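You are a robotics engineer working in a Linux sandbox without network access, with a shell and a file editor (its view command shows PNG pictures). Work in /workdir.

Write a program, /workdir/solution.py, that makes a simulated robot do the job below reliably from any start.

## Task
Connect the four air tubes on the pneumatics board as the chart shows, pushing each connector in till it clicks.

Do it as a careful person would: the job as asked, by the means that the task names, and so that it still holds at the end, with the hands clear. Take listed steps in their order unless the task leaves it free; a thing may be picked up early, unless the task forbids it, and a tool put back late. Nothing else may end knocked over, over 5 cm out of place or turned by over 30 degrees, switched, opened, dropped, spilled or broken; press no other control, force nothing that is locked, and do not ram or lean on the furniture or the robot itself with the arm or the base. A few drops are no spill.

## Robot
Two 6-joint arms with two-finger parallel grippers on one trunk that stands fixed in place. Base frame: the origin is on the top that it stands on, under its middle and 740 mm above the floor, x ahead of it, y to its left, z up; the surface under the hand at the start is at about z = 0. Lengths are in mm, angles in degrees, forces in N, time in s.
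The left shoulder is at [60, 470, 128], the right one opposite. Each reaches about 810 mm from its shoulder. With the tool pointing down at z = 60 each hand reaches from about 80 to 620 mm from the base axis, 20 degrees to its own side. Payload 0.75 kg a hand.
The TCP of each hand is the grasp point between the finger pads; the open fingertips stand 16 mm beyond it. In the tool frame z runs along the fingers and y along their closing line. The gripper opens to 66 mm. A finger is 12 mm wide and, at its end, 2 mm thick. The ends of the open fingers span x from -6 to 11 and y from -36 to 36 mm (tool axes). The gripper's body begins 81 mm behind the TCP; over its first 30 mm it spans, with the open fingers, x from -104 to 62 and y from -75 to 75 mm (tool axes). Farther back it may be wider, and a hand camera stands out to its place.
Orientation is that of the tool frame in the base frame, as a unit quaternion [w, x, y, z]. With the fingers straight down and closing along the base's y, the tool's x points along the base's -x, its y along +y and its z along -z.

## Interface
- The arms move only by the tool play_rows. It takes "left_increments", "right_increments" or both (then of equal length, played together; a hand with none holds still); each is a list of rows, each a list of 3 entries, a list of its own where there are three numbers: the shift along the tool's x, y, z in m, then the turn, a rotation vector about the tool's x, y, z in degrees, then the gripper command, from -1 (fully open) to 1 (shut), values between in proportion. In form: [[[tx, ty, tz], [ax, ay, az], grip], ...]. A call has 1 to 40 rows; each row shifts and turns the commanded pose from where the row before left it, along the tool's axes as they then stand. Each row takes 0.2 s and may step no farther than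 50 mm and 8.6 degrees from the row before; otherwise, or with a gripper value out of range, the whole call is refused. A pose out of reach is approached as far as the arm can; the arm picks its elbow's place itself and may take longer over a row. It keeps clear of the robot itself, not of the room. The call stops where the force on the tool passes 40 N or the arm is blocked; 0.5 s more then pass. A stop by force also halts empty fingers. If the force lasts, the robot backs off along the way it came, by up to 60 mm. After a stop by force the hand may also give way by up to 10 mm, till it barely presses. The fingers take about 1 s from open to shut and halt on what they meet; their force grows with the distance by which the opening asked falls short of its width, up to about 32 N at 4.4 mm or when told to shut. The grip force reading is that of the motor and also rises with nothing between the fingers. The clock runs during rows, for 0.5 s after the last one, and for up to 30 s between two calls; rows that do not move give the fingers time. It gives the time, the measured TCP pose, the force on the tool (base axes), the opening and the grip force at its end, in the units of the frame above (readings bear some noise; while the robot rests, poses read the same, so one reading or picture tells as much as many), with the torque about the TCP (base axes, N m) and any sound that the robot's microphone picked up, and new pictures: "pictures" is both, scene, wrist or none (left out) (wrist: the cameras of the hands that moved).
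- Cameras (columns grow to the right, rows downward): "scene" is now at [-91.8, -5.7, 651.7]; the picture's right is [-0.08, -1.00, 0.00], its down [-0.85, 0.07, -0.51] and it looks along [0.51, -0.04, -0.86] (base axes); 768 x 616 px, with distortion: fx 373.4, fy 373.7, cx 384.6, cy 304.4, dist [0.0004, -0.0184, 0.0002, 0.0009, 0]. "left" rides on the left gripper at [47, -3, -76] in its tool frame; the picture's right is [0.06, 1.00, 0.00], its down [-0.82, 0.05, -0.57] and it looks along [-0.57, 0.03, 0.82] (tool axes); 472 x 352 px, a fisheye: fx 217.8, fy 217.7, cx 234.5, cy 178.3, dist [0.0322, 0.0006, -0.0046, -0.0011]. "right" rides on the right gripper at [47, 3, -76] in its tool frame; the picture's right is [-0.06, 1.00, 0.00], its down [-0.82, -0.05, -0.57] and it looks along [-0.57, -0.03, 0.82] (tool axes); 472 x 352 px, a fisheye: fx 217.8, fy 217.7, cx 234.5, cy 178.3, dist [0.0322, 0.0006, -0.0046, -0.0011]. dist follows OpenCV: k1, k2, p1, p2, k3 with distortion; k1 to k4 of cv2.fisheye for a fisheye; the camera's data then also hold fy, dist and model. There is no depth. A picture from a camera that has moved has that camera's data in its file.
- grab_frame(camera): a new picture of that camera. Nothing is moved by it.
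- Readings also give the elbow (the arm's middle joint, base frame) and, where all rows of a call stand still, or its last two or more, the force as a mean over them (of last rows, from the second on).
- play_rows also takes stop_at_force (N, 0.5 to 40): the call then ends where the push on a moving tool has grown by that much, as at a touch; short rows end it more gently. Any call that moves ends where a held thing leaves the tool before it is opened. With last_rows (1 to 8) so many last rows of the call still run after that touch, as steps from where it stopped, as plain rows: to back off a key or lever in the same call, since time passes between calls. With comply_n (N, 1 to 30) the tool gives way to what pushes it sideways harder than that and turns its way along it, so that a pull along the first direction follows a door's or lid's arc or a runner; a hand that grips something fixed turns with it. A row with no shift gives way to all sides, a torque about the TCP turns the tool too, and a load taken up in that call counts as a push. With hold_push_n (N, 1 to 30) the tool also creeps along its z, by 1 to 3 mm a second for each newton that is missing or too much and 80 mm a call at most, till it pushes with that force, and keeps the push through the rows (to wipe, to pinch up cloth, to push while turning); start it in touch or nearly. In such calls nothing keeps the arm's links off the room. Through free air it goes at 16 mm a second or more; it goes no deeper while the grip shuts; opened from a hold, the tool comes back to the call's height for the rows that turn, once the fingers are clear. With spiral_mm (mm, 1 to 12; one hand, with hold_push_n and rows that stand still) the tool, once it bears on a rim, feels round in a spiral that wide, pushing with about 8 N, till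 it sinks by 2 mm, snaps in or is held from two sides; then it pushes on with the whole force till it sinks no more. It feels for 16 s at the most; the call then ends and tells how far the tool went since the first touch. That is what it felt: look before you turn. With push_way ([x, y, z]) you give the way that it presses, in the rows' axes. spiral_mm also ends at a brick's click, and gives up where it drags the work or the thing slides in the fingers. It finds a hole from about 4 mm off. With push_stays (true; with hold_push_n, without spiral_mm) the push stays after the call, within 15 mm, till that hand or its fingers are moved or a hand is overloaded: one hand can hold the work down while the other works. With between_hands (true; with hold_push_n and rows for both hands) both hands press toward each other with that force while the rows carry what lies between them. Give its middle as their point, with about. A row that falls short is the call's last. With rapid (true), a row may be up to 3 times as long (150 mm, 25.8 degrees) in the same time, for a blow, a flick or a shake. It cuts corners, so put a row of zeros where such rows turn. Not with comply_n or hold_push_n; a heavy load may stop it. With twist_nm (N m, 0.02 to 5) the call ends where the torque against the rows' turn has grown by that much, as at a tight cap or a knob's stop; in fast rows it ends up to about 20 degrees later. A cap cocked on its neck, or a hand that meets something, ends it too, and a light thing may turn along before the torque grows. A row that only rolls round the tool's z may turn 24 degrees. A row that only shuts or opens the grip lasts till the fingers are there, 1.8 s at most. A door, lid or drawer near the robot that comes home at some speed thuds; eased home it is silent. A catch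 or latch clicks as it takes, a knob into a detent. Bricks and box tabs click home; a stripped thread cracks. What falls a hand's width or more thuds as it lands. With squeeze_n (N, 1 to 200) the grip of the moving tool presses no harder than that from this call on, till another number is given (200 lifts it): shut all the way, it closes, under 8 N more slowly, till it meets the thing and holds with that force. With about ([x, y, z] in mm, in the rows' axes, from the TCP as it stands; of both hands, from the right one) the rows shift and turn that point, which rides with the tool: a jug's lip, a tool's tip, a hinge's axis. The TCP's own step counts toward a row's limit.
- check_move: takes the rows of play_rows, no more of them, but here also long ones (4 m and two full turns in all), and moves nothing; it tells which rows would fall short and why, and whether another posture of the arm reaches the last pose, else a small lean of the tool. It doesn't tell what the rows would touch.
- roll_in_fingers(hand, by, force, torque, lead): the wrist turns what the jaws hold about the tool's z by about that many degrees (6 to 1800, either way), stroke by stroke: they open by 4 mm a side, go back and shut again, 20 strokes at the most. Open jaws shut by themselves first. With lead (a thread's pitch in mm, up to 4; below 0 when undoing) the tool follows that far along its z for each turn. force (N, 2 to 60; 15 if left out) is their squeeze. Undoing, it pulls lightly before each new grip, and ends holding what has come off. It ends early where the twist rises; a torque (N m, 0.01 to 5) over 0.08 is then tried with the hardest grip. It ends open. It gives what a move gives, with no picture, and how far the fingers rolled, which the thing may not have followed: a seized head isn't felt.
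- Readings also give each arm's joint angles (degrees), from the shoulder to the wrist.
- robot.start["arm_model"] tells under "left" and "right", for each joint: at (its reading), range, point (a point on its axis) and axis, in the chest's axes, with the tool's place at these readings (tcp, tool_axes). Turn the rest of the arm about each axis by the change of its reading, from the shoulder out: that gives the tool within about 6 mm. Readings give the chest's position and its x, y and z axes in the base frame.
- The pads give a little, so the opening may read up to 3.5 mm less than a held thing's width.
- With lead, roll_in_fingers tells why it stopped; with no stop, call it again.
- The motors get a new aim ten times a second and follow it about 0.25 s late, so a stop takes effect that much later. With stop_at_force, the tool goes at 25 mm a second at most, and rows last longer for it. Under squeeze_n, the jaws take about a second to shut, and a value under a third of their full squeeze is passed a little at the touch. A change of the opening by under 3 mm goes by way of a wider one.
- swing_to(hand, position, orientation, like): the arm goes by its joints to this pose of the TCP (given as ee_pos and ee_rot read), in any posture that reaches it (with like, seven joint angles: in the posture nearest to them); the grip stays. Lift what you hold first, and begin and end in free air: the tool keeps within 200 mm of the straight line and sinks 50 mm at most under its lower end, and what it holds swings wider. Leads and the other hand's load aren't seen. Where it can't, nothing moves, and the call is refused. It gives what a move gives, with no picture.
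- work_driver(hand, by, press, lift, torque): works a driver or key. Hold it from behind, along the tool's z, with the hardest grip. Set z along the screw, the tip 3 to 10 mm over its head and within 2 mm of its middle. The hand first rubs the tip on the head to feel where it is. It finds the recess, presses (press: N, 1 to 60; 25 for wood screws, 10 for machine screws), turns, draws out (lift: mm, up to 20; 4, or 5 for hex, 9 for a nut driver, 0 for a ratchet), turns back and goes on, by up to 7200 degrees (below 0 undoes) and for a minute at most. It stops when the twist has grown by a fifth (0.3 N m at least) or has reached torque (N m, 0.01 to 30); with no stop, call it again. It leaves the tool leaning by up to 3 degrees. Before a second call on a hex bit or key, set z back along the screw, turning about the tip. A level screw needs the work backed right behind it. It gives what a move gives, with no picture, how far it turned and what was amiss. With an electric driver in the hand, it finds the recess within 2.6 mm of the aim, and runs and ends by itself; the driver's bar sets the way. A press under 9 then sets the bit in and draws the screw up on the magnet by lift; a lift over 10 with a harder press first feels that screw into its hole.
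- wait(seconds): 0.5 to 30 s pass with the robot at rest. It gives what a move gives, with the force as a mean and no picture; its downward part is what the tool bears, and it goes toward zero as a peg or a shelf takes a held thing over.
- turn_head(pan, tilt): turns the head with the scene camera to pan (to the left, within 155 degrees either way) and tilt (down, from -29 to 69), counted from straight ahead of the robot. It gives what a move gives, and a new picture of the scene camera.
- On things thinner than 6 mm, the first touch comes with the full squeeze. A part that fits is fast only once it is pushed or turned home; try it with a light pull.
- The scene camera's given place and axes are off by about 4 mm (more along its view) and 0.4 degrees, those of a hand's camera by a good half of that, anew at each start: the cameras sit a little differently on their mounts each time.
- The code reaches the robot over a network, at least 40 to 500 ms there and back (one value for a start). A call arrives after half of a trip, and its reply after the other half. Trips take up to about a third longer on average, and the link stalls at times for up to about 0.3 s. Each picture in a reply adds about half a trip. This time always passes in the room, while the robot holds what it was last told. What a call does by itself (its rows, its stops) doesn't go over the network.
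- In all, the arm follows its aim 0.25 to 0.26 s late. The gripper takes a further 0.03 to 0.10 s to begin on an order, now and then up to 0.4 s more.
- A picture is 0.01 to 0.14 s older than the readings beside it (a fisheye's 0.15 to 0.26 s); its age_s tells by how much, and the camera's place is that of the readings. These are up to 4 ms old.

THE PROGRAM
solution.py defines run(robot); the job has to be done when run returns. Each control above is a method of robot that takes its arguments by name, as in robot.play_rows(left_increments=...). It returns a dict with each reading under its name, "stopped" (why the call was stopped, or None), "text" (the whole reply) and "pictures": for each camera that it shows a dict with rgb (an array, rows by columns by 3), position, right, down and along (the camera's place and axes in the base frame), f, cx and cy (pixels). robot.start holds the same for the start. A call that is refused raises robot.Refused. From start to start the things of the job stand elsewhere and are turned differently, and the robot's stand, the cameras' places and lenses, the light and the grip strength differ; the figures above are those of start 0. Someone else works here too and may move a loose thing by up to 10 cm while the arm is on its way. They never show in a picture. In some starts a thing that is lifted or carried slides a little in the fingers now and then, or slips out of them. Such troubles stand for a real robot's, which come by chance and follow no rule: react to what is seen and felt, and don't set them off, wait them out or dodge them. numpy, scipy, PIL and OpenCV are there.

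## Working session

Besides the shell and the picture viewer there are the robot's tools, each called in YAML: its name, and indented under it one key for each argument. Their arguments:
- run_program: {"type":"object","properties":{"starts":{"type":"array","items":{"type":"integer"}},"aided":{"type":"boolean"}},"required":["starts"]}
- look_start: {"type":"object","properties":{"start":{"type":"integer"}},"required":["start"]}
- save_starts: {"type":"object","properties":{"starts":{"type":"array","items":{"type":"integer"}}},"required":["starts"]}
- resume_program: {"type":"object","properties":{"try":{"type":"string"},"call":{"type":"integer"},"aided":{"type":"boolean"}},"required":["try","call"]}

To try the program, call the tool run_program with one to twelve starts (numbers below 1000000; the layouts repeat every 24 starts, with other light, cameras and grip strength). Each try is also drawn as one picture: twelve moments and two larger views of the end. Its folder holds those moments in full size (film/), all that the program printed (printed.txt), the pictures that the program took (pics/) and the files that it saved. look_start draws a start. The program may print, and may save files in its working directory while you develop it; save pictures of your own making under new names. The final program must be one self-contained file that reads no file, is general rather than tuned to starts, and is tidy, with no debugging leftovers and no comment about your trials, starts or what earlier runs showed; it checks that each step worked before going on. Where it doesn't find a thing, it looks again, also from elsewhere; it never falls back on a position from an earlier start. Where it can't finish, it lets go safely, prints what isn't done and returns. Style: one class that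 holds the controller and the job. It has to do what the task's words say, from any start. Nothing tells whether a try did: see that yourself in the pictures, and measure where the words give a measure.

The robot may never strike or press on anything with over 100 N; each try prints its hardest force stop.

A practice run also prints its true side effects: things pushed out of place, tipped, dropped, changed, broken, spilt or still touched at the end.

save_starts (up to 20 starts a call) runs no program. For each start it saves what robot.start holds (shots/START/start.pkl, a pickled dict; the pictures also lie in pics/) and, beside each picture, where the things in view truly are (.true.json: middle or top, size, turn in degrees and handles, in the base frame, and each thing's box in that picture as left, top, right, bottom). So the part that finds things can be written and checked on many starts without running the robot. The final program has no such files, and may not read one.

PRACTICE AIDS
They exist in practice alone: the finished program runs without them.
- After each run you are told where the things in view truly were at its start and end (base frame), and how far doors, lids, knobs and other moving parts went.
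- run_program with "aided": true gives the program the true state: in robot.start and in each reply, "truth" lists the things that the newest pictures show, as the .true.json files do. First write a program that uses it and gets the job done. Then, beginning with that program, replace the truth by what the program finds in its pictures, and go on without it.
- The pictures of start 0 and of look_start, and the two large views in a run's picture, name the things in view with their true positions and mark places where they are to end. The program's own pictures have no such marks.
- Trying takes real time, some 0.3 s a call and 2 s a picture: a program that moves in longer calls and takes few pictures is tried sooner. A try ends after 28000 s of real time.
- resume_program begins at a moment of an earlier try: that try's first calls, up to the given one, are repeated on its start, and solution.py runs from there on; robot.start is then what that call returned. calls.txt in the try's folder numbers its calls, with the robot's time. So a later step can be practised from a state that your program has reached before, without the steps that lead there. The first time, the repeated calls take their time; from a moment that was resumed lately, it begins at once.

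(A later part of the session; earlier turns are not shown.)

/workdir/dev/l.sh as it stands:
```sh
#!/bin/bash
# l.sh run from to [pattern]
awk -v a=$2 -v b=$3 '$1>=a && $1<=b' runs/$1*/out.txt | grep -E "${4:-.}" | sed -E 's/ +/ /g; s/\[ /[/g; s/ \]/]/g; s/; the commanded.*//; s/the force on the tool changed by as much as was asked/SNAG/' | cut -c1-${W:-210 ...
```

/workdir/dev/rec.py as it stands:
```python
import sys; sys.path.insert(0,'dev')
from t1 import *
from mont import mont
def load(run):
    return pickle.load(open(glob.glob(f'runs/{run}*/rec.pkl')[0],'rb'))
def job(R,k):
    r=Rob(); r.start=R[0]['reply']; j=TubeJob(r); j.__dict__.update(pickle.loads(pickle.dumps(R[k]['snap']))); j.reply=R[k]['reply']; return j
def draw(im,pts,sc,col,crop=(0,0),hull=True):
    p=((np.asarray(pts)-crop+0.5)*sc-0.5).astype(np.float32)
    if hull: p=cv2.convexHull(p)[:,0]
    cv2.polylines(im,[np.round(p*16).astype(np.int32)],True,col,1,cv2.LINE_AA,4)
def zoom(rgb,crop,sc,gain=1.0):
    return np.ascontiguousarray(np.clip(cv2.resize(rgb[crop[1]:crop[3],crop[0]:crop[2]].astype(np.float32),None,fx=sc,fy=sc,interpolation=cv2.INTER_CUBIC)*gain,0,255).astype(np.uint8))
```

run_program:
  starts: [0,4,10,19,21,22]
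  aided: true

```text
start 0: the program ran to its end; ended at 626 s after 447 calls; force stops 0; side effects: none; picture: runs/019_start0/film.png
truly, at the start (base frame, mm): yellow air tube middle [196.0, -210.0, 3.0]; yellow connector middle [296.0, -172.0, 7.0], turned -84.0 degrees; yellow connector middle [302.0, -226.0, 7.0], turned -85.0 degrees; blue air tube middle [252.0, 51.0, 3.0]; blue connector middle [349.0, 95.0, 7.0], turned -80.0 degrees; blue connector middle [358.0, 42.0, 7.0], turned -80.0 degrees; black air tube middle [294.0, -242.0, 3.0]; black connector middle [371.0, -168.0, 7.0], turned -61.0 degrees; black connector middle [397.0, -216.0, 7.0], turned -61.0 degrees; red air tube middle [242.0, -85.0, 3.0]; red connector middle [327.0, -21.0, 7.0], turned -68.0 degrees; red connector middle [348.0, -71.0, 7.0], turned -68.0 degrees; exhaust silencer middle [420.0, 334.0, 32.0], turned -90.0 degrees; valve terminal leaflet middle [587.0, 570.0, 133.0], turned -90.0 degrees; solenoid coil middle [341.0, 352.0, 14.0], turned -90.0 degrees; exhaust silencer middle [420.0, 282.0, 32.0], turned -90.0 degrees
truly, at the end (base frame, mm): yellow air tube middle [314.0, 65.0, 24.0]; yellow connector middle [414.0, 105.0, 42.0], turned -90.0 degrees; yellow connector middle [414.0, 25.0, 42.0], turned -91.0 degrees; blue air tube middle [325.0, -68.0, 22.0]; blue connector middle [413.0, -110.0, 42.0], turned -90.0 degrees; blue connector middle [415.0, -20.0, 42.0], turned -90.0 degrees; black air tube middle [316.0, -216.0, 22.0]; black connector middle [414.0, -155.0, 42.0], turned -90.0 degrees; black connector middle [413.0, -280.0, 42.0], turned -91.0 degrees; red air tube middle [336.0, -290.0, 36.0]; red connector middle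 [414.0, -380.0, 42.0], turned -90.0 degrees; red connector middle [414.0, -200.0, 42.0], turned -90.0 degrees; exhaust silencer middle [420.0, 334.0, 32.0], turned -90.0 degrees; valve terminal leaflet middle [587.0, 570.0, 133.0], turned -90.0 degrees; solenoid coil middle [341.0, 352.0, 14.0], turned -90.0 degrees; exhaust silencer middle [420.0, 282.0, 32.0], turned -90.0 degrees
[  64.8 s] blue connector laid down at a better place
[ 104.3 s] blue connector laid down at a better place
[ 146.8 s] yellow connector laid down at a better place
[ 207.4 s] yellow connector clicked into port G
[ 273.2 s] yellow connector clicked into port P1
[ 329.1 s] black connector clicked into port 4
[ 379.1 s] black connector clicked into port A
[ 438.9 s] red connector clicked into port 2
[ 501.3 s] red connector clicked into port B
[ 560.8 s] blue connector clicked into port P2
[ 621.9 s] blue connector clicked into port 1
All four tubes are connected.

start 4: the program ran to its end; ended at 365 s after 261 calls; force stops 0; side effects: none; picture: runs/019_start4/film.png
truly, at the start (base frame, mm): yellow air tube middle [144.0, -118.0, 3.0]; yellow connector middle [240.0, -72.0, 7.0], turned -79.0 degrees; yellow connector middle [250.0, -125.0, 7.0], turned -79.0 degrees; blue air tube middle [173.0, 78.0, 4.0]; blue connector middle [277.0, 93.0, 7.0], turned -97.0 degrees; blue connector middle [274.0, 38.0, 6.0], turned -100.0 degrees; black air tube middle [193.0, -263.0, 3.0]; black connector middle [277.0, -199.0, 7.0], turned -67.0 degrees; black connector middle [298.0, -248.0, 7.0], turned -67.0 degrees; red air tube middle [232.0, 26.0, 3.0]; red connector middle [337.0, 32.0, 7.0], turned -103.0 degrees; red connector middle [330.0, -22.0, 7.0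], turned -101.0 degrees; exhaust silencer middle [370.0, 334.0, 32.0], turned -90.0 degrees; solenoid coil middle [291.0, 352.0, 14.0], turned -90.0 degrees; seal plate middle [170.0, 446.0, 12.0], turned -90.0 degrees; seal plate middle [170.0, 508.0, 12.0], turned -90.0 degrees
truly, at the end (base frame, mm): yellow air tube middle [263.0, 65.0, 25.0]; yellow connector middle [364.0, 105.0, 42.0], turned -90.0 degrees; yellow connector middle [364.0, 25.0, 42.0], turned -90.0 degrees; blue air tube middle [264.0, -66.0, 23.0]; blue connector middle [365.0, -20.0, 42.0], turned -90.0 degrees; blue connector middle [363.0, -110.0, 42.0], turned -89.0 degrees; black air tube middle [193.0, -263.0, 3.0]; black connector middle [277.0, -199.0, 7.0], turned -67.0 degrees; black connector middle [298.0, -248.0, 7.0], turned -67.0 degrees; red air tube middle [232.0, 28.0, 3.0]; red connector middle [336.0, 33.0, 7.0], turned -102.0 degrees; red connector middle [331.0, -17.0, 7.0], turned -104.0 degrees; exhaust silencer middle [370.0, 334.0, 32.0], turned -90.0 degrees; solenoid coil middle [291.0, 352.0, 14.0], turned -90.0 degrees; seal plate middle [170.0, 446.0, 12.0], turned -90.0 degrees; solenoid coil middle [219.0, 352.0, 14.0], turned -90.0 degrees
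[  14.6 s] the right arm stopped: stopped in row 8 (right hand): the arm was blocked; the commanded pose is now the measured one
[  22.2 s] the right arm stopped: stopped in row 7 (right hand): the arm was blocked; the commanded pose is now the measured one
[  62.4 s] blue connector laid down at a better place
[ 111.9 s] blue connector laid down at a better place
[ 174.9 s] yellow connector clicked into port G
[ 235.3 s] yellow connector clicked into port P1
[ 295.8 s] blue connector clicked into port P2
[ 354.5 s] blue connector clicked into port 1
Not done: black at 4, red at 2, black at A, red at B

start 10: the program ran to its end; ended at 807 s after 539 calls; force stops 0; side effects: none; picture: runs/019_start10/film.png
truly, at the start (base frame, mm): yellow air tube middle [270.0, -290.0, 3.0]; yellow connector middle [362.0, -235.0, 7.0], turned -74.0 degrees; yellow connector middle [377.0, -287.0, 7.0], turned -74.0 degrees; blue air tube middle [154.0, -92.0, 3.0]; blue connector middle [254.0, -55.0, 7.0], turned -85.0 degrees; blue connector middle [259.0, -109.0, 7.0], turned -85.0 degrees; black air tube middle [308.0, -497.0, 3.0]; black connector middle [374.0, -413.0, 7.0], turned -53.0 degrees; black connector middle [407.0, -456.0, 7.0], turned -53.0 degrees; red air tube middle [285.0, -22.0, 3.0]; red connector middle [389.0, -42.0, 7.0], turned -116.0 degrees; red connector middle [366.0, -91.0, 7.0], turned -116.0 degrees; seal plate middle [220.0, 458.0, 12.0], turned -90.0 degrees; seal plate middle [220.0, 520.0, 12.0], turned -90.0 degrees; seal plate middle [220.0, 396.0, 12.0], turned -90.0 degrees; seal rest middle [220.0, 520.0, 5.0], turned -90.0 degrees
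truly, at the end (base frame, mm): yellow air tube middle [314.0, 15.0, 25.0]; yellow connector middle [414.0, 55.0, 42.0], turned -90.0 degrees; yellow connector middle [415.0, -25.0, 42.0], turned -90.0 degrees; blue air tube middle [185.0, -164.0, 3.0]; blue connector middle [262.0, -231.0, 8.0], turned -141.0 degrees; blue connector middle [253.0, -241.0, 7.0], turned -127.0 degrees; black air tube middle [317.0, -272.0, 20.0]; black connector middle [415.0, -205.0, 42.0], turned -89.0 degrees; black connector middle [414.0, -330.0, 42.0], turned -90.0 degrees; red air tube middle [322.0, -344.0, 26.0]; red connector middle [414.0, -250.0, 42.0], turned -89.0 degrees; red connector middle [415.0, -430.0, 42.0], turned -90.0 degrees; seal plate middle [220.0, 458.0, 12.0], turned -90.0 degrees; seal plate middle [220.0, 520.0, 12.0], turned -90.0 degrees; seal plate middle [220.0, 396.0, 12.0], turned -90.0 degrees; seal rest middle [220.0, 520.0, 5.0], turned -90.0 degrees
[  64.1 s] red connector laid down at a better place
[ 121.4 s] red connector laid down at a better place
[ 165.5 s] red connector laid down at a better place
[ 206.9 s] red connector laid down at a better place
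[ 272.5 s] yellow connector clicked into port G
[ 333.5 s] yellow connector clicked into port P1
[ 388.5 s] black connector clicked into port 4
[ 442.7 s] black connector clicked into port A
[ 503.6 s] red connector clicked into port B
[ 566.3 s] red connector laid down at a better place
[ 642.1 s] red connector laid down at a better place
[ 730.0 s] red connector clicked into port 2
Not done: blue at P2, blue at 1

start 19: the program ran to its end; ended at 598 s after 443 calls; force stops 0; side effects: none; picture: runs/019_start19/film.png
truly, at the start (base frame, mm): yellow air tube middle [295.0, -216.0, 3.0]; yellow connector middle [398.0, -188.0, 7.0], turned -89.0 degrees; yellow connector middle [399.0, -242.0, 7.0], turned -89.0 degrees; blue air tube middle [313.0, 98.0, 3.0]; blue connector middle [420.0, 94.0, 7.0], turned -107.0 degrees; blue connector middle [404.0, 42.0, 7.0], turned -107.0 degrees; black air tube middle [317.0, -393.0, 3.0]; black connector middle [411.0, -343.0, 7.0], turned -77.0 degrees; black connector middle [423.0, -395.0, 7.0], turned -77.0 degrees; red air tube middle [321.0, -34.0, 3.0]; red connector middle [426.0, -53.0, 7.0], turned -115.0 degrees; red connector middle [404.0, -102.0, 7.0], turned -115.0 degrees; seal plate middle [270.0, 458.0, 12.0], turned -90.0 degrees; seal plate middle [270.0, 520.0, 12.0], turned -90.0 degrees; seal plate middle [270.0, 396.0, 12.0], turned -90.0 degrees; valve terminal leaflet middle [636.0, 520.0, 133.0], turned -90.0 degrees
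truly, at the end (base frame, mm): yellow air tube middle [364.0, 15.0, 23.0]; yellow connector middle [465.0, 55.0, 42.0], turned -90.0 degrees; yellow connector middle [464.0, -25.0, 42.0], turned -91.0 degrees; blue air tube middle [375.0, -118.0, 23.0]; blue connector middle [464.0, -160.0, 42.0], turned -90.0 degrees; blue connector middle [463.0, -70.0, 42.0], turned -90.0 degrees; black air tube middle [367.0, -267.0, 22.0]; black connector middle [465.0, -205.0, 42.0], turned -90.0 degrees; black connector middle [465.0, -330.0, 42.0], turned -90.0 degrees; red air tube middle [386.0, -340.0, 36.0]; red connector middle [465.0, -430.0, 42.0], turned -90.0 degrees; red connector middle [464.0, -250.0, 42.0], turned -90.0 degrees; seal plate middle [270.0, 458.0, 12.0], turned -90.0 degrees; seal plate middle [270.0, 520.0, 12.0], turned -90.0 degrees; seal plate middle [270.0, 396.0, 12.0], turned -90.0 degrees; seal rest middle [270.0, 520.0, 5.0], turned -90.0 degrees
[  59.0 s] blue connector laid down at a better place
[  96.4 s] blue connector laid down at a better place
[ 146.1 s] yellow connector laid down at a better place
[ 203.6 s] yellow connector clicked into port G
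[ 260.1 s] yellow connector clicked into port P1
[ 314.7 s] black connector clicked into port 4
[ 363.8 s] black connector clicked into port A
[ 416.0 s] red connector clicked into port 2
[ 473.2 s] red connector clicked into port B
[ 532.1 s] blue connector clicked into port P2
[ 593.4 s] blue connector clicked into port 1
All four tubes are connected.

start 21: the program ran to its end; ended at 883 s after 494 calls; force stops 0; side effects: none; picture: runs/019_start21/film.png
truly, at the start (base frame, mm): yellow air tube middle [171.0, -237.0, 4.0]; yellow connector middle [275.0, -204.0, 7.0], turned -82.0 degrees; yellow connector middle [271.0, -251.0, 7.0], turned -83.0 degrees; blue air tube middle [159.0, -47.0, 3.0]; blue connector middle [237.0, 26.0, 7.0], turned -61.0 degrees; blue connector middle [263.0, -21.0, 7.0], turned -61.0 degrees; black air tube middle [170.0, -311.0, 5.0]; black connector middle [271.0, -344.0, 6.0], turned -122.0 degrees; black connector middle [245.0, -388.0, 7.0], turned -124.0 degrees; red air tube middle [190.0, -131.0, 3.0]; red connector middle [288.0, -90.0, 7.0], turned -82.0 degrees; red connector middle [296.0, -143.0, 7.0], turned -82.0 degrees; valve terminal leaflet middle [537.0, 520.0, 133.0], turned -90.0 degrees; exhaust silencer middle [370.0, 284.0, 32.0], turned -90.0 degrees; solenoid coil middle [291.0, 302.0, 14.0], turned -90.0 degrees; exhaust silencer middle [370.0, 232.0, 32.0], turned -90.0 degrees
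truly, at the end (base frame, mm): yellow air tube middle [269.0, -9.0, 23.0]; yellow connector middle [363.0, 55.0, 42.0], turned -90.0 degrees; yellow connector middle [364.0, -25.0, 42.0], turned -90.0 degrees; blue air tube middle [276.0, -120.0, 22.0]; blue connector middle [365.0, -160.0, 42.0], turned -90.0 degrees; blue connector middle [364.0, -70.0, 42.0], turned -89.0 degrees; black air tube middle [219.0, -124.0, 4.0]; black connector middle [190.0, -229.0, 6.0], turned 152.0 degrees; black connector middle [180.0, -212.0, 6.0], turned 173.0 degrees; red air tube middle [273.0, -339.0, 21.0]; red connector middle [364.0, -250.0, 42.0], turned -90.0 degrees; red connector middle [364.0, -430.0, 42.0], turned -90.0 degrees; valve terminal leaflet middle [537.0, 520.0, 133.0], turned -90.0 degrees; exhaust silencer middle [370.0, 284.0, 32.0], turned -90.0 degrees; solenoid coil middle [291.0, 302.0, 14.0], turned -90.0 degrees; exhaust silencer middle [370.0, 232.0, 32.0], turned -90.0 degrees
[  69.6 s] blue connector laid down at a better place
[ 114.7 s] blue connector laid down at a better place
[ 182.2 s] yellow connector clicked into port G
[ 255.3 s] yellow connector clicked into port P1
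[ 299.7 s] red connector laid down at a better place
[ 360.0 s] red connector clicked into port B
[ 446.7 s] red connector clicked into port 2
[ 548.9 s] blue connector clicked into port P2
[ 640.5 s] blue connector clicked into port 1
[ 649.9 s] the black connector is not where it was seen
[ 664.8 s] the black connector is not where it was seen
[ 678.4 s] the black connector is not where it was seen
[ 691.9 s] the black connector is not where it was seen
[ 705.8 s] the black connector is not where it was seen
[ 719.5 s] the black connector is not where it was seen
[ 735.0 s] the black connector is not where it was seen
[ 750.2 s] the black connector is not where it was seen
[ 766.0 s] the black connector is not where it was seen
[ 781.0 s] the black connector is not where it was seen
[ 794.4 s] the black connector is not where it was seen
[ 810.3 s] the black connector is not where it was seen
[ 854.3 s] the black connector is not where it was seen
[ 873.4 s] the black connector is not where it was seen
Not done: black at 4, black at A

start 22: the program ran to its end; ended at 597 s after 461 calls; force stops 0; side effects: none; picture: runs/019_start22/film.png
truly, at the start (base frame, mm): yellow air tube middle [168.0, -221.0, 3.0]; yellow connector middle [237.0, -138.0, 7.0], turned -52.0 degrees; yellow connector middle [267.0, -183.0, 7.0], turned -55.0 degrees; blue air tube middle [220.0, 144.0, 3.0]; blue connector middle [327.0, 142.0, 7.0], turned -106.0 degrees; blue connector middle [312.0, 90.0, 7.0], turned -106.0 degrees; black air tube middle [118.0, -290.0, 4.0]; black connector middle [222.0, -260.0, 7.0], turned -83.0 degrees; black connector middle [221.0, -313.0, 7.0], turned -90.0 degrees; red air tube middle [216.0, -33.0, 3.0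]; red connector middle [323.0, -28.0, 7.0], turned -102.0 degrees; red connector middle [311.0, -81.0, 7.0], turned -102.0 degrees; valve terminal leaflet middle [537.0, 570.0, 133.0], turned -90.0 degrees; exhaust silencer middle [370.0, 334.0, 32.0], turned -90.0 degrees; solenoid coil middle [291.0, 352.0, 14.0], turned -90.0 degrees; exhaust silencer middle [370.0, 282.0, 32.0], turned -90.0 degrees
truly, at the end (base frame, mm): yellow air tube middle [264.0, 66.0, 23.0]; yellow connector middle [365.0, 105.0, 42.0], turned -90.0 degrees; yellow connector middle [365.0, 25.0, 42.0], turned -90.0 degrees; blue air tube middle [264.0, -64.0, 23.0]; blue connector middle [363.0, -20.0, 42.0], turned -89.0 degrees; blue connector middle [364.0, -110.0, 42.0], turned -90.0 degrees; black air tube middle [267.0, -218.0, 22.0]; black connector middle [365.0, -155.0, 42.0], turned -90.0 degrees; black connector middle [365.0, -280.0, 42.0], turned -90.0 degrees; red air tube middle [285.0, -289.0, 36.0]; red connector middle [364.0, -380.0, 42.0], turned -91.0 degrees; red connector middle [365.0, -200.0, 42.0], turned -90.0 degrees; valve terminal leaflet middle [537.0, 570.0, 133.0], turned -90.0 degrees; exhaust silencer middle [370.0, 334.0, 32.0], turned -90.0 degrees; solenoid coil middle [291.0, 352.0, 14.0], turned -90.0 degrees; exhaust silencer middle [370.0, 282.0, 32.0], turned -90.0 degrees
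[  56.2 s] blue connector laid down at a better place
[ 102.9 s] blue connector laid down at a better place
[ 139.9 s] yellow connector laid down at a better place
[ 193.9 s] yellow connector clicked into port G
[ 252.3 s] yellow connector clicked into port P1
[ 304.7 s] black connector clicked into port A
[ 355.9 s] black connector clicked into port 4
[ 409.9 s] red connector clicked into port 2
[ 480.0 s] red connector clicked into port B
[ 533.6 s] blue connector clicked into port 1
[ 593.1 s] blue connector clicked into port P2
All four tubes are connected.
```

```bash
cd /workdir; dev/l.sh 019_start4 0 40 "rail|mount|NOTE"; cat dev/c3.py; python dev/c3.py 019_start4 8 24; grep -n "blocked" -B2 -A2 runs/019_start4/calls.txt | cut -c1-300 | head -20
```

```text
 9.2 mount left [1.6 0.8 -0.8]
 9.2 rail left 5 6 [377.8 105.6 0.2] [-0. 0.2 0.3 -0.5 -1.9 -2.6] [1.9 0.7 0.7]
 9.2 rail left 4 5 [377.2 105.6 0.1] [-0.4 0. 0. 1.4 -2. -4.1] [0.9 0.7 0.7]
 9.2 rail left 2 2 [377.4 106. 0.1] [-0.4 -0. -0. 1.4 -1.9 -4.3] [2. 1.1 1.2]
 14.6 NOTE the right arm stopped: stopped in row 8 (right hand): the arm was blocked
 22.2 NOTE the right arm stopped: stopped in row 7 (right hand): the arm was blocked
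import sys; sys.path.insert(0,'dev')
from rec import *
P=pickle.load(open(glob.glob(f'runs/{sys.argv[1]}*/plays.pkl')[0],'rb'))
for t,h,st,cmd,q,F,lag,hd,w in P:
    if float(sys.argv[2])<=t<=float(sys.argv[3]): print('%.1f'%t,st[0][:6],st[1][:7],np.round(forward(h,q)[0],1),np.round(q,1),'d',np.round(cmd-q,1) if cmd is not None else None,np.round(F),w)
9.2 move calibra [305.   97.5 129.2] [ 66.7  12.2  96.9 -25.8  62.9  76.9] d [-0.1 -1.4  0.2  0.7  0.1  0.4] [  4. -10.  -1.] 65.9
12.6 move park [295.8 469.5 328.5] [ -0.4 -20.6  91.5   0.6 108.6  -0.3] d [ 0.2 -0.  -0.6  0.2  0.1  0. ] [-6. -2. -8.] 65.9
14.6 move calibra [ 281.2 -307.1  250.6] [ 45.2 -23.6 110.6 -12.3  82.2  46.2] d [ 0.  -0.2  0.1 -0.  -0.2  0. ] [-4. -2. -5.] 65.9
15.5 move relax [ 281.1 -307.1  251. ] [ 45.2 -23.6 110.6 -12.2  82.3  46.2] d [ 0.   0.   0.1 -0.1 -0.   0. ] [-4. -2. -5.] 65.9
16.6 set_op let_go [ 281.2 -307.2  251.4] [ 45.1 -23.7 110.5 -12.2  82.3  46.2] d [ 0.1  0.1  0.1 -0.1 -0.   0. ] [-3. -2. -5.] 65.9
18.4 move let_go [ 277.3 -308.8  282.2] [ 45.4 -23.6 104.6 -12.   88.4  45.5] d [ 1.1 -0.1  0.  -0.3 -0.2  0.5] [-1. -2. -6.] 65.9
20.3 move park [ 299.7 -432.7  329.6] [  8.6 -18.3  89.3   0.4 110.    8.9] d [ 1.  -0.   0.5 -0.6 -0.5  0.7] [-7.  0. -9.] 65.9
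22.2 move calibra [ 281.4 -297.5  271.7] [ 47.1 -23.  106.4 -13.   84.5  47.1] d [ 0.  -0.1  0.1 -0.1 -0.1  0.2] [-4. -2. -7.] 65.9
23.2 move relax [ 281.6 -296.1  272.6] [ 47.4 -23.1 106.4 -13.2  84.2  47.1] d [ 0.9 -0.2  0.8 -0.5 -0.2  0.7] [4. 2. 2.] 65.9
```

View /workdir/runs/019_start4/film.png

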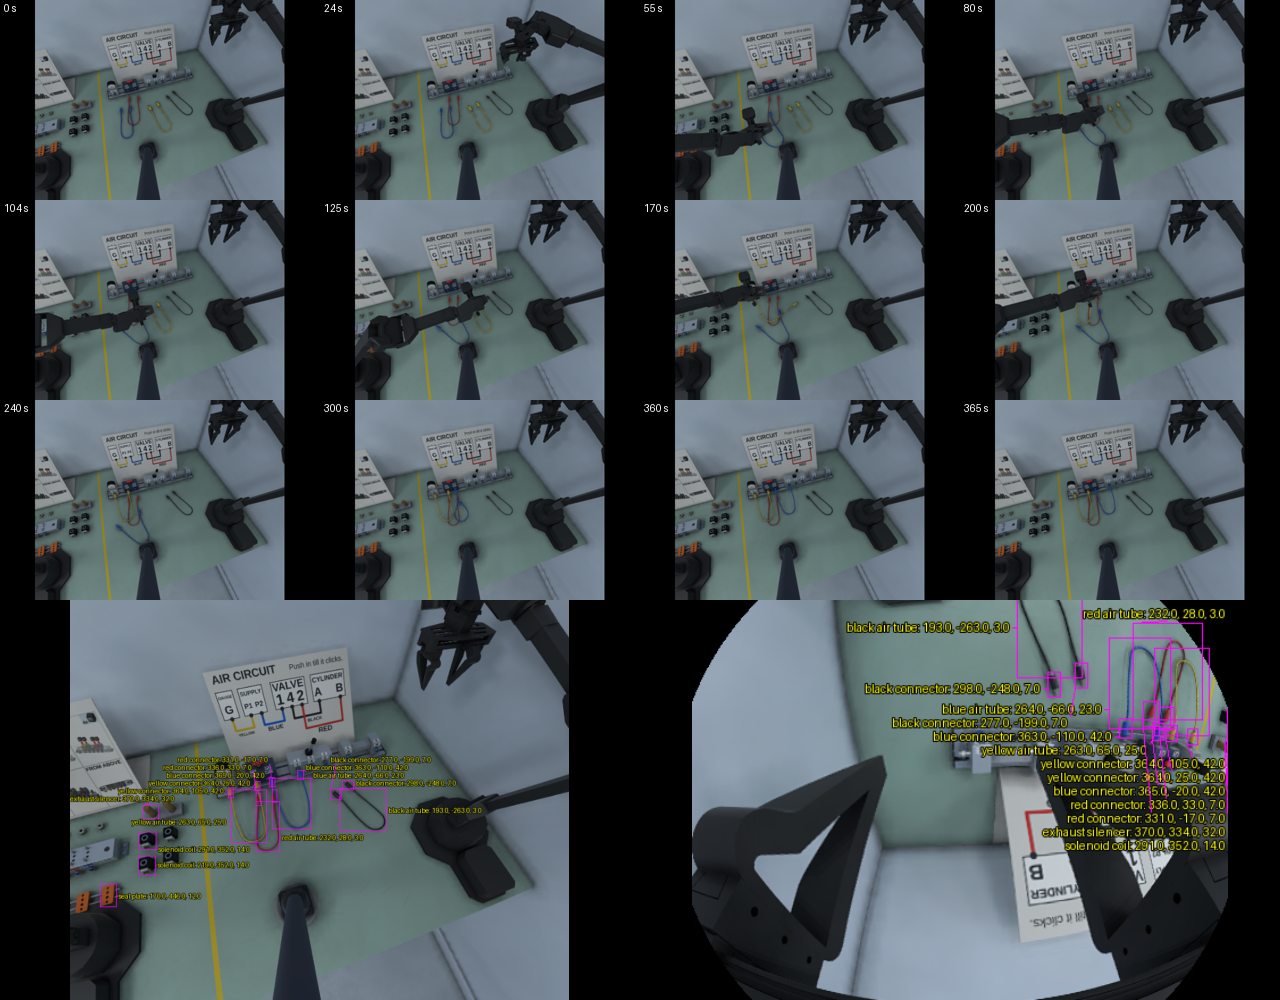

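```bash
cd /workdir && ls runs/019_start4 runs/019_start4/film; sed -n 1,16p runs/019_start4/calls.txt | cut -c1-260; python - <<'E'
import pickle,numpy as np
for s in range(24):
    st=pickle.load(open(f'/workdir/shots/{s}/start.pkl','rb'))
    print(s,st['right_ee_pos'],st['right_joint angles'],st['right_elbow'],st['head pan, tilt'])
print(st['arm_model']['right'])
E
```

```text
runs/019_start4:
calls.txt
film
film.png
out.txt
pics
plays.pkl
printed.txt
rec.pkl
solution.py

runs/019_start4/film:
00_0s.png
01_24s.png
02_55s.png
03_80s.png
04_104s.png
05_125s.png
06_170s.png
07_200s.png
08_240s.png
09_300s.png
10_360s.png
11_365s.png
1 5.3 s play_rows
2 7.0 s play_rows
3 9.2 s play_rows
4 12.6 s play_rows
5 14.6 s play_rows
6 15.5 s play_rows
7 16.6 s play_rows
8 18.4 s play_rows
9 20.3 s play_rows
10 22.2 s play_rows
11 23.2 s play_rows
12 24.3 s play_rows
13 26.1 s play_rows
14 27.9 s play_rows
15 28.1 s grab_frame
16 32.9 s play_rows
0 [335.5, -360.1, 267.4] [21.8, -10.8, 0.0, 94.4, 0.0, 97.5, 21.7] [59.6, -468.0, 434.9] [-4.8, 59.0]
1 [399.2, -438.2, 267.0] [5.4, -2.5, 0.0, 85.5, -0.1, 98.1, 5.1] [104.9, -466.7, 429.3] [-9.0, 58.4]
2 [250.4, -336.1, 373.6] [35.1, -16.7, 0.0, 78.7, 0.0, 118.9, 35.1] [36.3, -489.1, 430.3] [-27.6, 68.8]
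3 [294.2, -358.4, 360.8] [25.4, -12.9, 0.0, 77.9, 0.1, 116.0, 25.3] [50.6, -475.9, 431.9] [-23.9, 48.2]
4 [298.7, -431.8, 328.1] [9.1, -18.6, 0.0, 89.8, -0.1, 109.8, 9.1] [23.5, -478.1, 430.8] [-18.2, 58.4]
5 [358.3, -338.0, 267.3] [23.9, -5.2, 0.0, 88.6, 0.0, 97.8, 23.7] [87.9, -457.7, 432.0] [-7.3, 60.1]
6 [331.8, -398.2, 288.7] [14.7, -13.1, 0.0, 92.6, 0.1, 101.6, 14.6] [51.4, -474.0, 431.9] [-28.5, 64.6]
7 [343.0, -434.0, 268.0] [7.3, -12.9, 0.0, 96.4, -0.1, 97.6, 7.3] [50.7, -472.6, 435.0] [-32.7, 60.3]
8 [299.6, -378.5, 267.7] [20.9, -18.3, 0.0, 101.4, 0.0, 98.0, 20.7] [25.9, -483.8, 430.9] [-17.7, 51.9]
9 [285.0, -339.6, 300.1] [30.1, -16.6, 0.0, 93.6, 0.0, 104.1, 30.0] [35.3, -482.9, 433.1] [-33.1, 61.6]
10 [298.7, -347.2, 333.1] [27.1, -13.4, 0.0, 84.1, 0.2, 110.3, 27.0] [49.5, -471.3, 435.2] [-35.7, 65.3]
11 [270.0, -320.2, 367.0] [35.5, -12.7, 0.0, 76.4, -0.1, 117.2, 35.3] [53.7, -472.9, 434.3] [-19.1, 62.3]
12 [313.9, -328.4, 301.1] [29.2, -10.9, 0.0, 88.1, 0.0, 103.8, 29.1] [61.6, -467.4, 432.1] [-1.5, 60.1]
13 [400.0, -375.2, 266.5] [15.6, 0.0, 0.0, 82.7, -0.1, 98.6, 15.4] [119.0, -452.6, 428.8] [-29.0, 66.8]
14 [380.6, -359.1, 267.3] [19.2, -2.7, 0.0, 85.7, -0.1, 98.1, 19.0] [103.0, -453.0, 431.4] [-4.1, 49.8]
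15 [382.9, -369.9, 267.0] [17.3, -2.9, 0.0, 86.0, 0.0, 98.1, 17.0] [103.6, -454.7, 432.9] [-14.1, 60.7]
16 [268.3, -358.6, 268.2] [28.2, -22.2, 0.0, 104.6, 0.0, 98.6, 28.2] [7.7, -497.6, 428.7] [-31.6, 57.0]
17 [345.1, -342.3, 291.6] [24.2, -7.2, 0.0, 86.0, -0.1, 102.1, 24.1] [78.1, -460.2, 434.0] [-9.6, 60.3]
18 [287.3, -304.2, 329.4] [36.1, -11.1, 0.0, 82.6, 0.1, 109.6, 35.9] [60.5, -467.5, 432.8] [-1.7, 50.7]
19 [367.1, -469.0, 298.1] [0.2, -7.9, 0.0, 85.5, -0.1, 103.6, 0.5] [77.0, -468.8, 434.6] [-4.1, 52.9]
20 [363.4, -451.2, 299.8] [3.5, -8.4, 0.0, 85.7, 0.0, 103.8, 3.5] [75.7, -469.2, 436.3] [-38.0, 62.5]
21 [363.6, -405.9, 267.8] [12.0, -8.2, 0.0, 91.7, -0.1, 97.6, 11.9] [76.2, -466.5, 433.9] [-13.5, 59.7]
22 [364.6, -382.7, 267.7] [16.0, -7.0, 0.0, 90.4, -0.1, 97.7, 15.9] [79.5, -465.1, 432.8] [-16.4, 54.0]
23 [307.5, -323.9, 289.0] [30.6, -12.0, 0.0, 91.4, 0.0, 101.6, 30.4] [56.6, -471.5, 430.6] [-26.8, 64.8]
{'at': [30.57, -11.97, 0.0, 91.44, -0.04, 101.64, 30.44], 'range': [[-175.0, 175.0], [-104.0, 70.0], [0.0, 0.0], [2.0, 178.0], [-175.0, 175.0], [-105.0, 126.0], [-175.0, 175.0]], 'point': [[60.0, -470.0, -48.0], [60.0, -470.0, 0.0], [60.0, -470.0, 0.0], [56.6, -472.0, 305.9], [225.9, -372.0, 342.4], [310.6, -322.0, 360.7], [308.8, -323.1, 256.0]], 'axis': [[0.0, 0.0, 1.0], [-0.5086, 0.861, 0.0], [0.0, 0.0, 0.0], [-0.5086, 0.861, 0.0], [0.8465, 0.5, 0.1828], [-0.5085, 0.8611, -0.0007], [-0.0163, -0.0105, -0.9998]], 'slides': [False, False, False, False, False, False, False], 'tcp': [307.4, -324.1, 161.0], 'tool_axes': [[-0.9999, -0.0014, 0.0155], [-0.0015, 0.9999, -0.0105], [-0.0155, -0.0105, -0.9998]]}
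```

```bash
cd /workdir && W=170 dev/l.sh 019_start10 0 900 "PLAN|NOTE|spot|crowd"; echo; W=170 dev/l.sh 019_start21 0 700 "PLAN|NOTE|spot|crowd"; cat dev/v.py
```

```text
 26.3 #8 PLAN red [385.4 -47.9] yaw -24 sc 0.99 clut 0.41 cost 7.4 2 right 30.0 ASIDE yelblaredblu
 40.9 crowding 0.019
 42.6 spot [216.3 30.9 6.5]
 64.1 NOTE red connector laid down at a better place
 68.6 #12 PLAN red [281.8 91.] yaw 42 sc 0.99 clut 0.38 cost 6.1 2 left 30.0 ASIDE yelblaredblu
 99.7 crowding 0.016
 101.6 spot [216.2 60.9 6.5]
 121.4 NOTE red connector laid down at a better place
 126.1 #17 PLAN red [233.2 65.4] yaw 30 sc 0.99 clut 0.32 cost 5.9 2 left 30.0 ASIDE yelblaredblu
 143.0 crowding 0.051
 147.0 crowding 0.250
 147.0 spot [256.2 61.1 6.5]
 165.5 NOTE red connector laid down at a better place
 170.2 #22 PLAN red [265.1 60.3] yaw 21 sc 0.99 clut 0.35 cost 6.0 2 left 30.0 ASIDE yelblaredblu
 187.0 crowding 0.042
 188.9 spot [216.3 15.9 6.5]
 206.9 NOTE red connector laid down at a better place
 211.8 #26 PLAN yellow [359.2 -246.7] yaw 18 sc 0.97 clut 0.00 cost 6.5 G right 30.0 yelblaredblu
 227.1 crowding 0.000
 272.5 NOTE yellow connector clicked into port G
 277.1 #32 PLAN yellow [337.1 -173.7] yaw -52 sc 0.97 clut 0.00 cost 0.8 P1 right 30.0 yelblaredblu
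 292.2 crowding 0.000
 333.5 NOTE yellow connector clicked into port P1
 337.8 #38 PLAN black [374. -428.7] yaw 37 sc 0.96 clut 0.00 cost 2.0 4 right 30.0 blaredblu
 350.7 crowding 0.000
 388.5 NOTE black connector clicked into port 4
 392.1 #44 PLAN black [373.9 -409.6] yaw -48 sc 0.95 clut 0.00 cost 0.8 A right 30.0 blaredblu
 405.5 crowding 0.000
 442.7 NOTE black connector clicked into port A
 446.1 #50 PLAN red [306.2 -44.] yaw 2 sc 0.99 clut 1.00 cost 6.3 B right 30.0 redblu
 461.4 crowding 0.023
 503.6 NOTE red connector clicked into port B
 530.4 #62 PLAN red [261.2 -196.6] yaw 76 sc 0.98 clut 1.00 cost 3.8 2 right 30.0 red
 546.4 crowding 0.170
 550.2 crowding 0.318
 550.2 spot [296.9 -222.7 6.5]
 566.3 NOTE red connector laid down at a better place
 593.3 #73 PLAN red [290.6 -223.4] yaw 64 sc 0.99 clut 1.00 cost 4.0 2 right 30.0 red
 622.2 crowding 0.172
 626.3 crowding 0.379
 626.3 spot [336.8 -207.6 6.5]
 642.1 NOTE red connector laid down at a better place
 669.1 #85 PLAN red [333. -214.] yaw 46 sc 0.97 clut 0.40 cost 3.1 2 right 30.0 red
 687.1 crowding 0.042
 730.0 NOTE red connector clicked into port 2

 28.5 #8 PLAN blue [255.8 -15.1] yaw 29 sc 0.99 clut 0.11 cost 5.2 P2 right 30.0 ASIDE yelblaredblu
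 46.6 crowding 0.034
 48.9 spot [164.9 -67.1 6.5]
 69.6 NOTE blue connector laid down at a better place
 74.4 #12 PLAN blue [209.6 28.4] yaw 5 sc 0.99 clut 0.21 cost 5.5 P2 left 30.0 ASIDE yelblaredblu
 94.2 crowding 0.015
 96.3 spot [164.5 22.9 6.5]
 114.7 NOTE blue connector laid down at a better place
 120.1 #16 PLAN yellow [268.2 -195.6] yaw 9 sc 0.97 clut 0.00 cost 5.5 G right 30.0 yelblaredblu
 135.7 crowding 0.000
 182.2 NOTE yellow connector clicked into port G
 187.2 #22 PLAN yellow [290.9 -211.] yaw -63 sc 0.97 clut 0.00 cost 1.7 P1 right 38.0 yelblaredblu
 205.2 crowding 0.000
 255.3 NOTE yellow connector clicked into port P1
 260.1 #28 PLAN red [288.6 -134.3] yaw 8 sc 0.99 clut 0.68 cost 5.4 B right 30.0 redblubla
 276.6 crowding 0.136
 281.0 crowding 0.125
 281.0 spot [306. -157.1 6.5]
 299.7 NOTE red connector laid down at a better place
 303.9 #33 PLAN red [308.7 -151.3] yaw 1 sc 1.00 clut 0.20 cost 3.7 B right 30.0 redblubla
 320.3 crowding 0.008
 360.0 NOTE red connector clicked into port B
 388.9 #45 PLAN red [281.2 -200.2] yaw 63 sc 1.00 clut 0.16 cost 2.4 2 right 30.0 redblu
 403.1 crowding 0.034
 446.7 NOTE red connector clicked into port 2
 475.6 #57 PLAN blue [171.4 -63.] yaw -16 sc 1.00 clut 0.18 cost 3.9 P2 right 30.0 blu
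 503.2 crowding 0.059
 507.7 crowding 0.079
 548.9 NOTE blue connector clicked into port P2
 579.1 #71 PLAN blue [186.8 49.5] yaw 83 sc 1.00 clut 0.08 cost 0.8 1 right 30.0 blu
 596.3 crowding 0.011
 640.5 NOTE blue connector clicked into port 1
 644.7 #77 PLAN black [190.7 -212.5] yaw -109 sc 0.65 clut 0.00 cost 10.0 4 right -25.0 ASIDE bla
 649.9 NOTE the black connector is not where it was seen
 660.3 #79 PLAN black [185.9 -207.4] yaw -57 sc 0.56 clut 0.00 cost 4.4 4 right 30.0 bla
 664.8 NOTE the black connector is not where it was seen
 674.0 #81 PLAN black [185.9 -207.3] yaw -57 sc 0.54 clut 0.00 cost 7.2 A right 22.0 bla
 678.4 NOTE the black connector is not where it was seen
 687.6 #83 PLAN black [185.9 -207.4] yaw -57 sc 0.57 clut 0.00 cost 9.1 A right 14.0 bla
 691.9 NOTE the black connector is not where it was seen
import sys; sys.path.insert(0,'dev')
from rec import *
R=load(sys.argv[1]); cols=int(sys.argv[2]); ims=[];L=[]
for k in [int(a) for a in sys.argv[3:]]:
    j=job(R,k); v=j.look(R[k]['camera']); im=np.clip(v['rgb']*1.25,0,255).astype(np.uint8)
    c=project(v,j.on_board([-110,-220,0]))[0].astype(int); im=cv2.resize(im[max(c[1]-125,0):c[1]+125,max(c[0]-175,0):c[0]+160],(472,352),interpolation=cv2.INTER_CUBIC) if R[k]["camera"]=="scene" else im
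    ims.append(im); L.append('#%d %s %.0f'%(k,R[k]['tag'],j.reply['t']))
mont(ims,'v/m.png',cols,1.0 if cols>2 else 1.5,None,L)
```

```bash
cd /workdir && python dev/v.py 019_start10 3 8 12 17 22 26 32 38 50 62 73 85 $(python -c "
import pickle;R=pickle.load(open('runs/019_start10/rec.pkl','rb'));print(max(k for k,r in enumerate(R) if r['camera']=='scene'))") && cp v/m.png v/m1.png && python dev/v.py 019_start21 3 8 12 16 22 28 33 45 57 71 77 78 80
```

```text
(no output)
```

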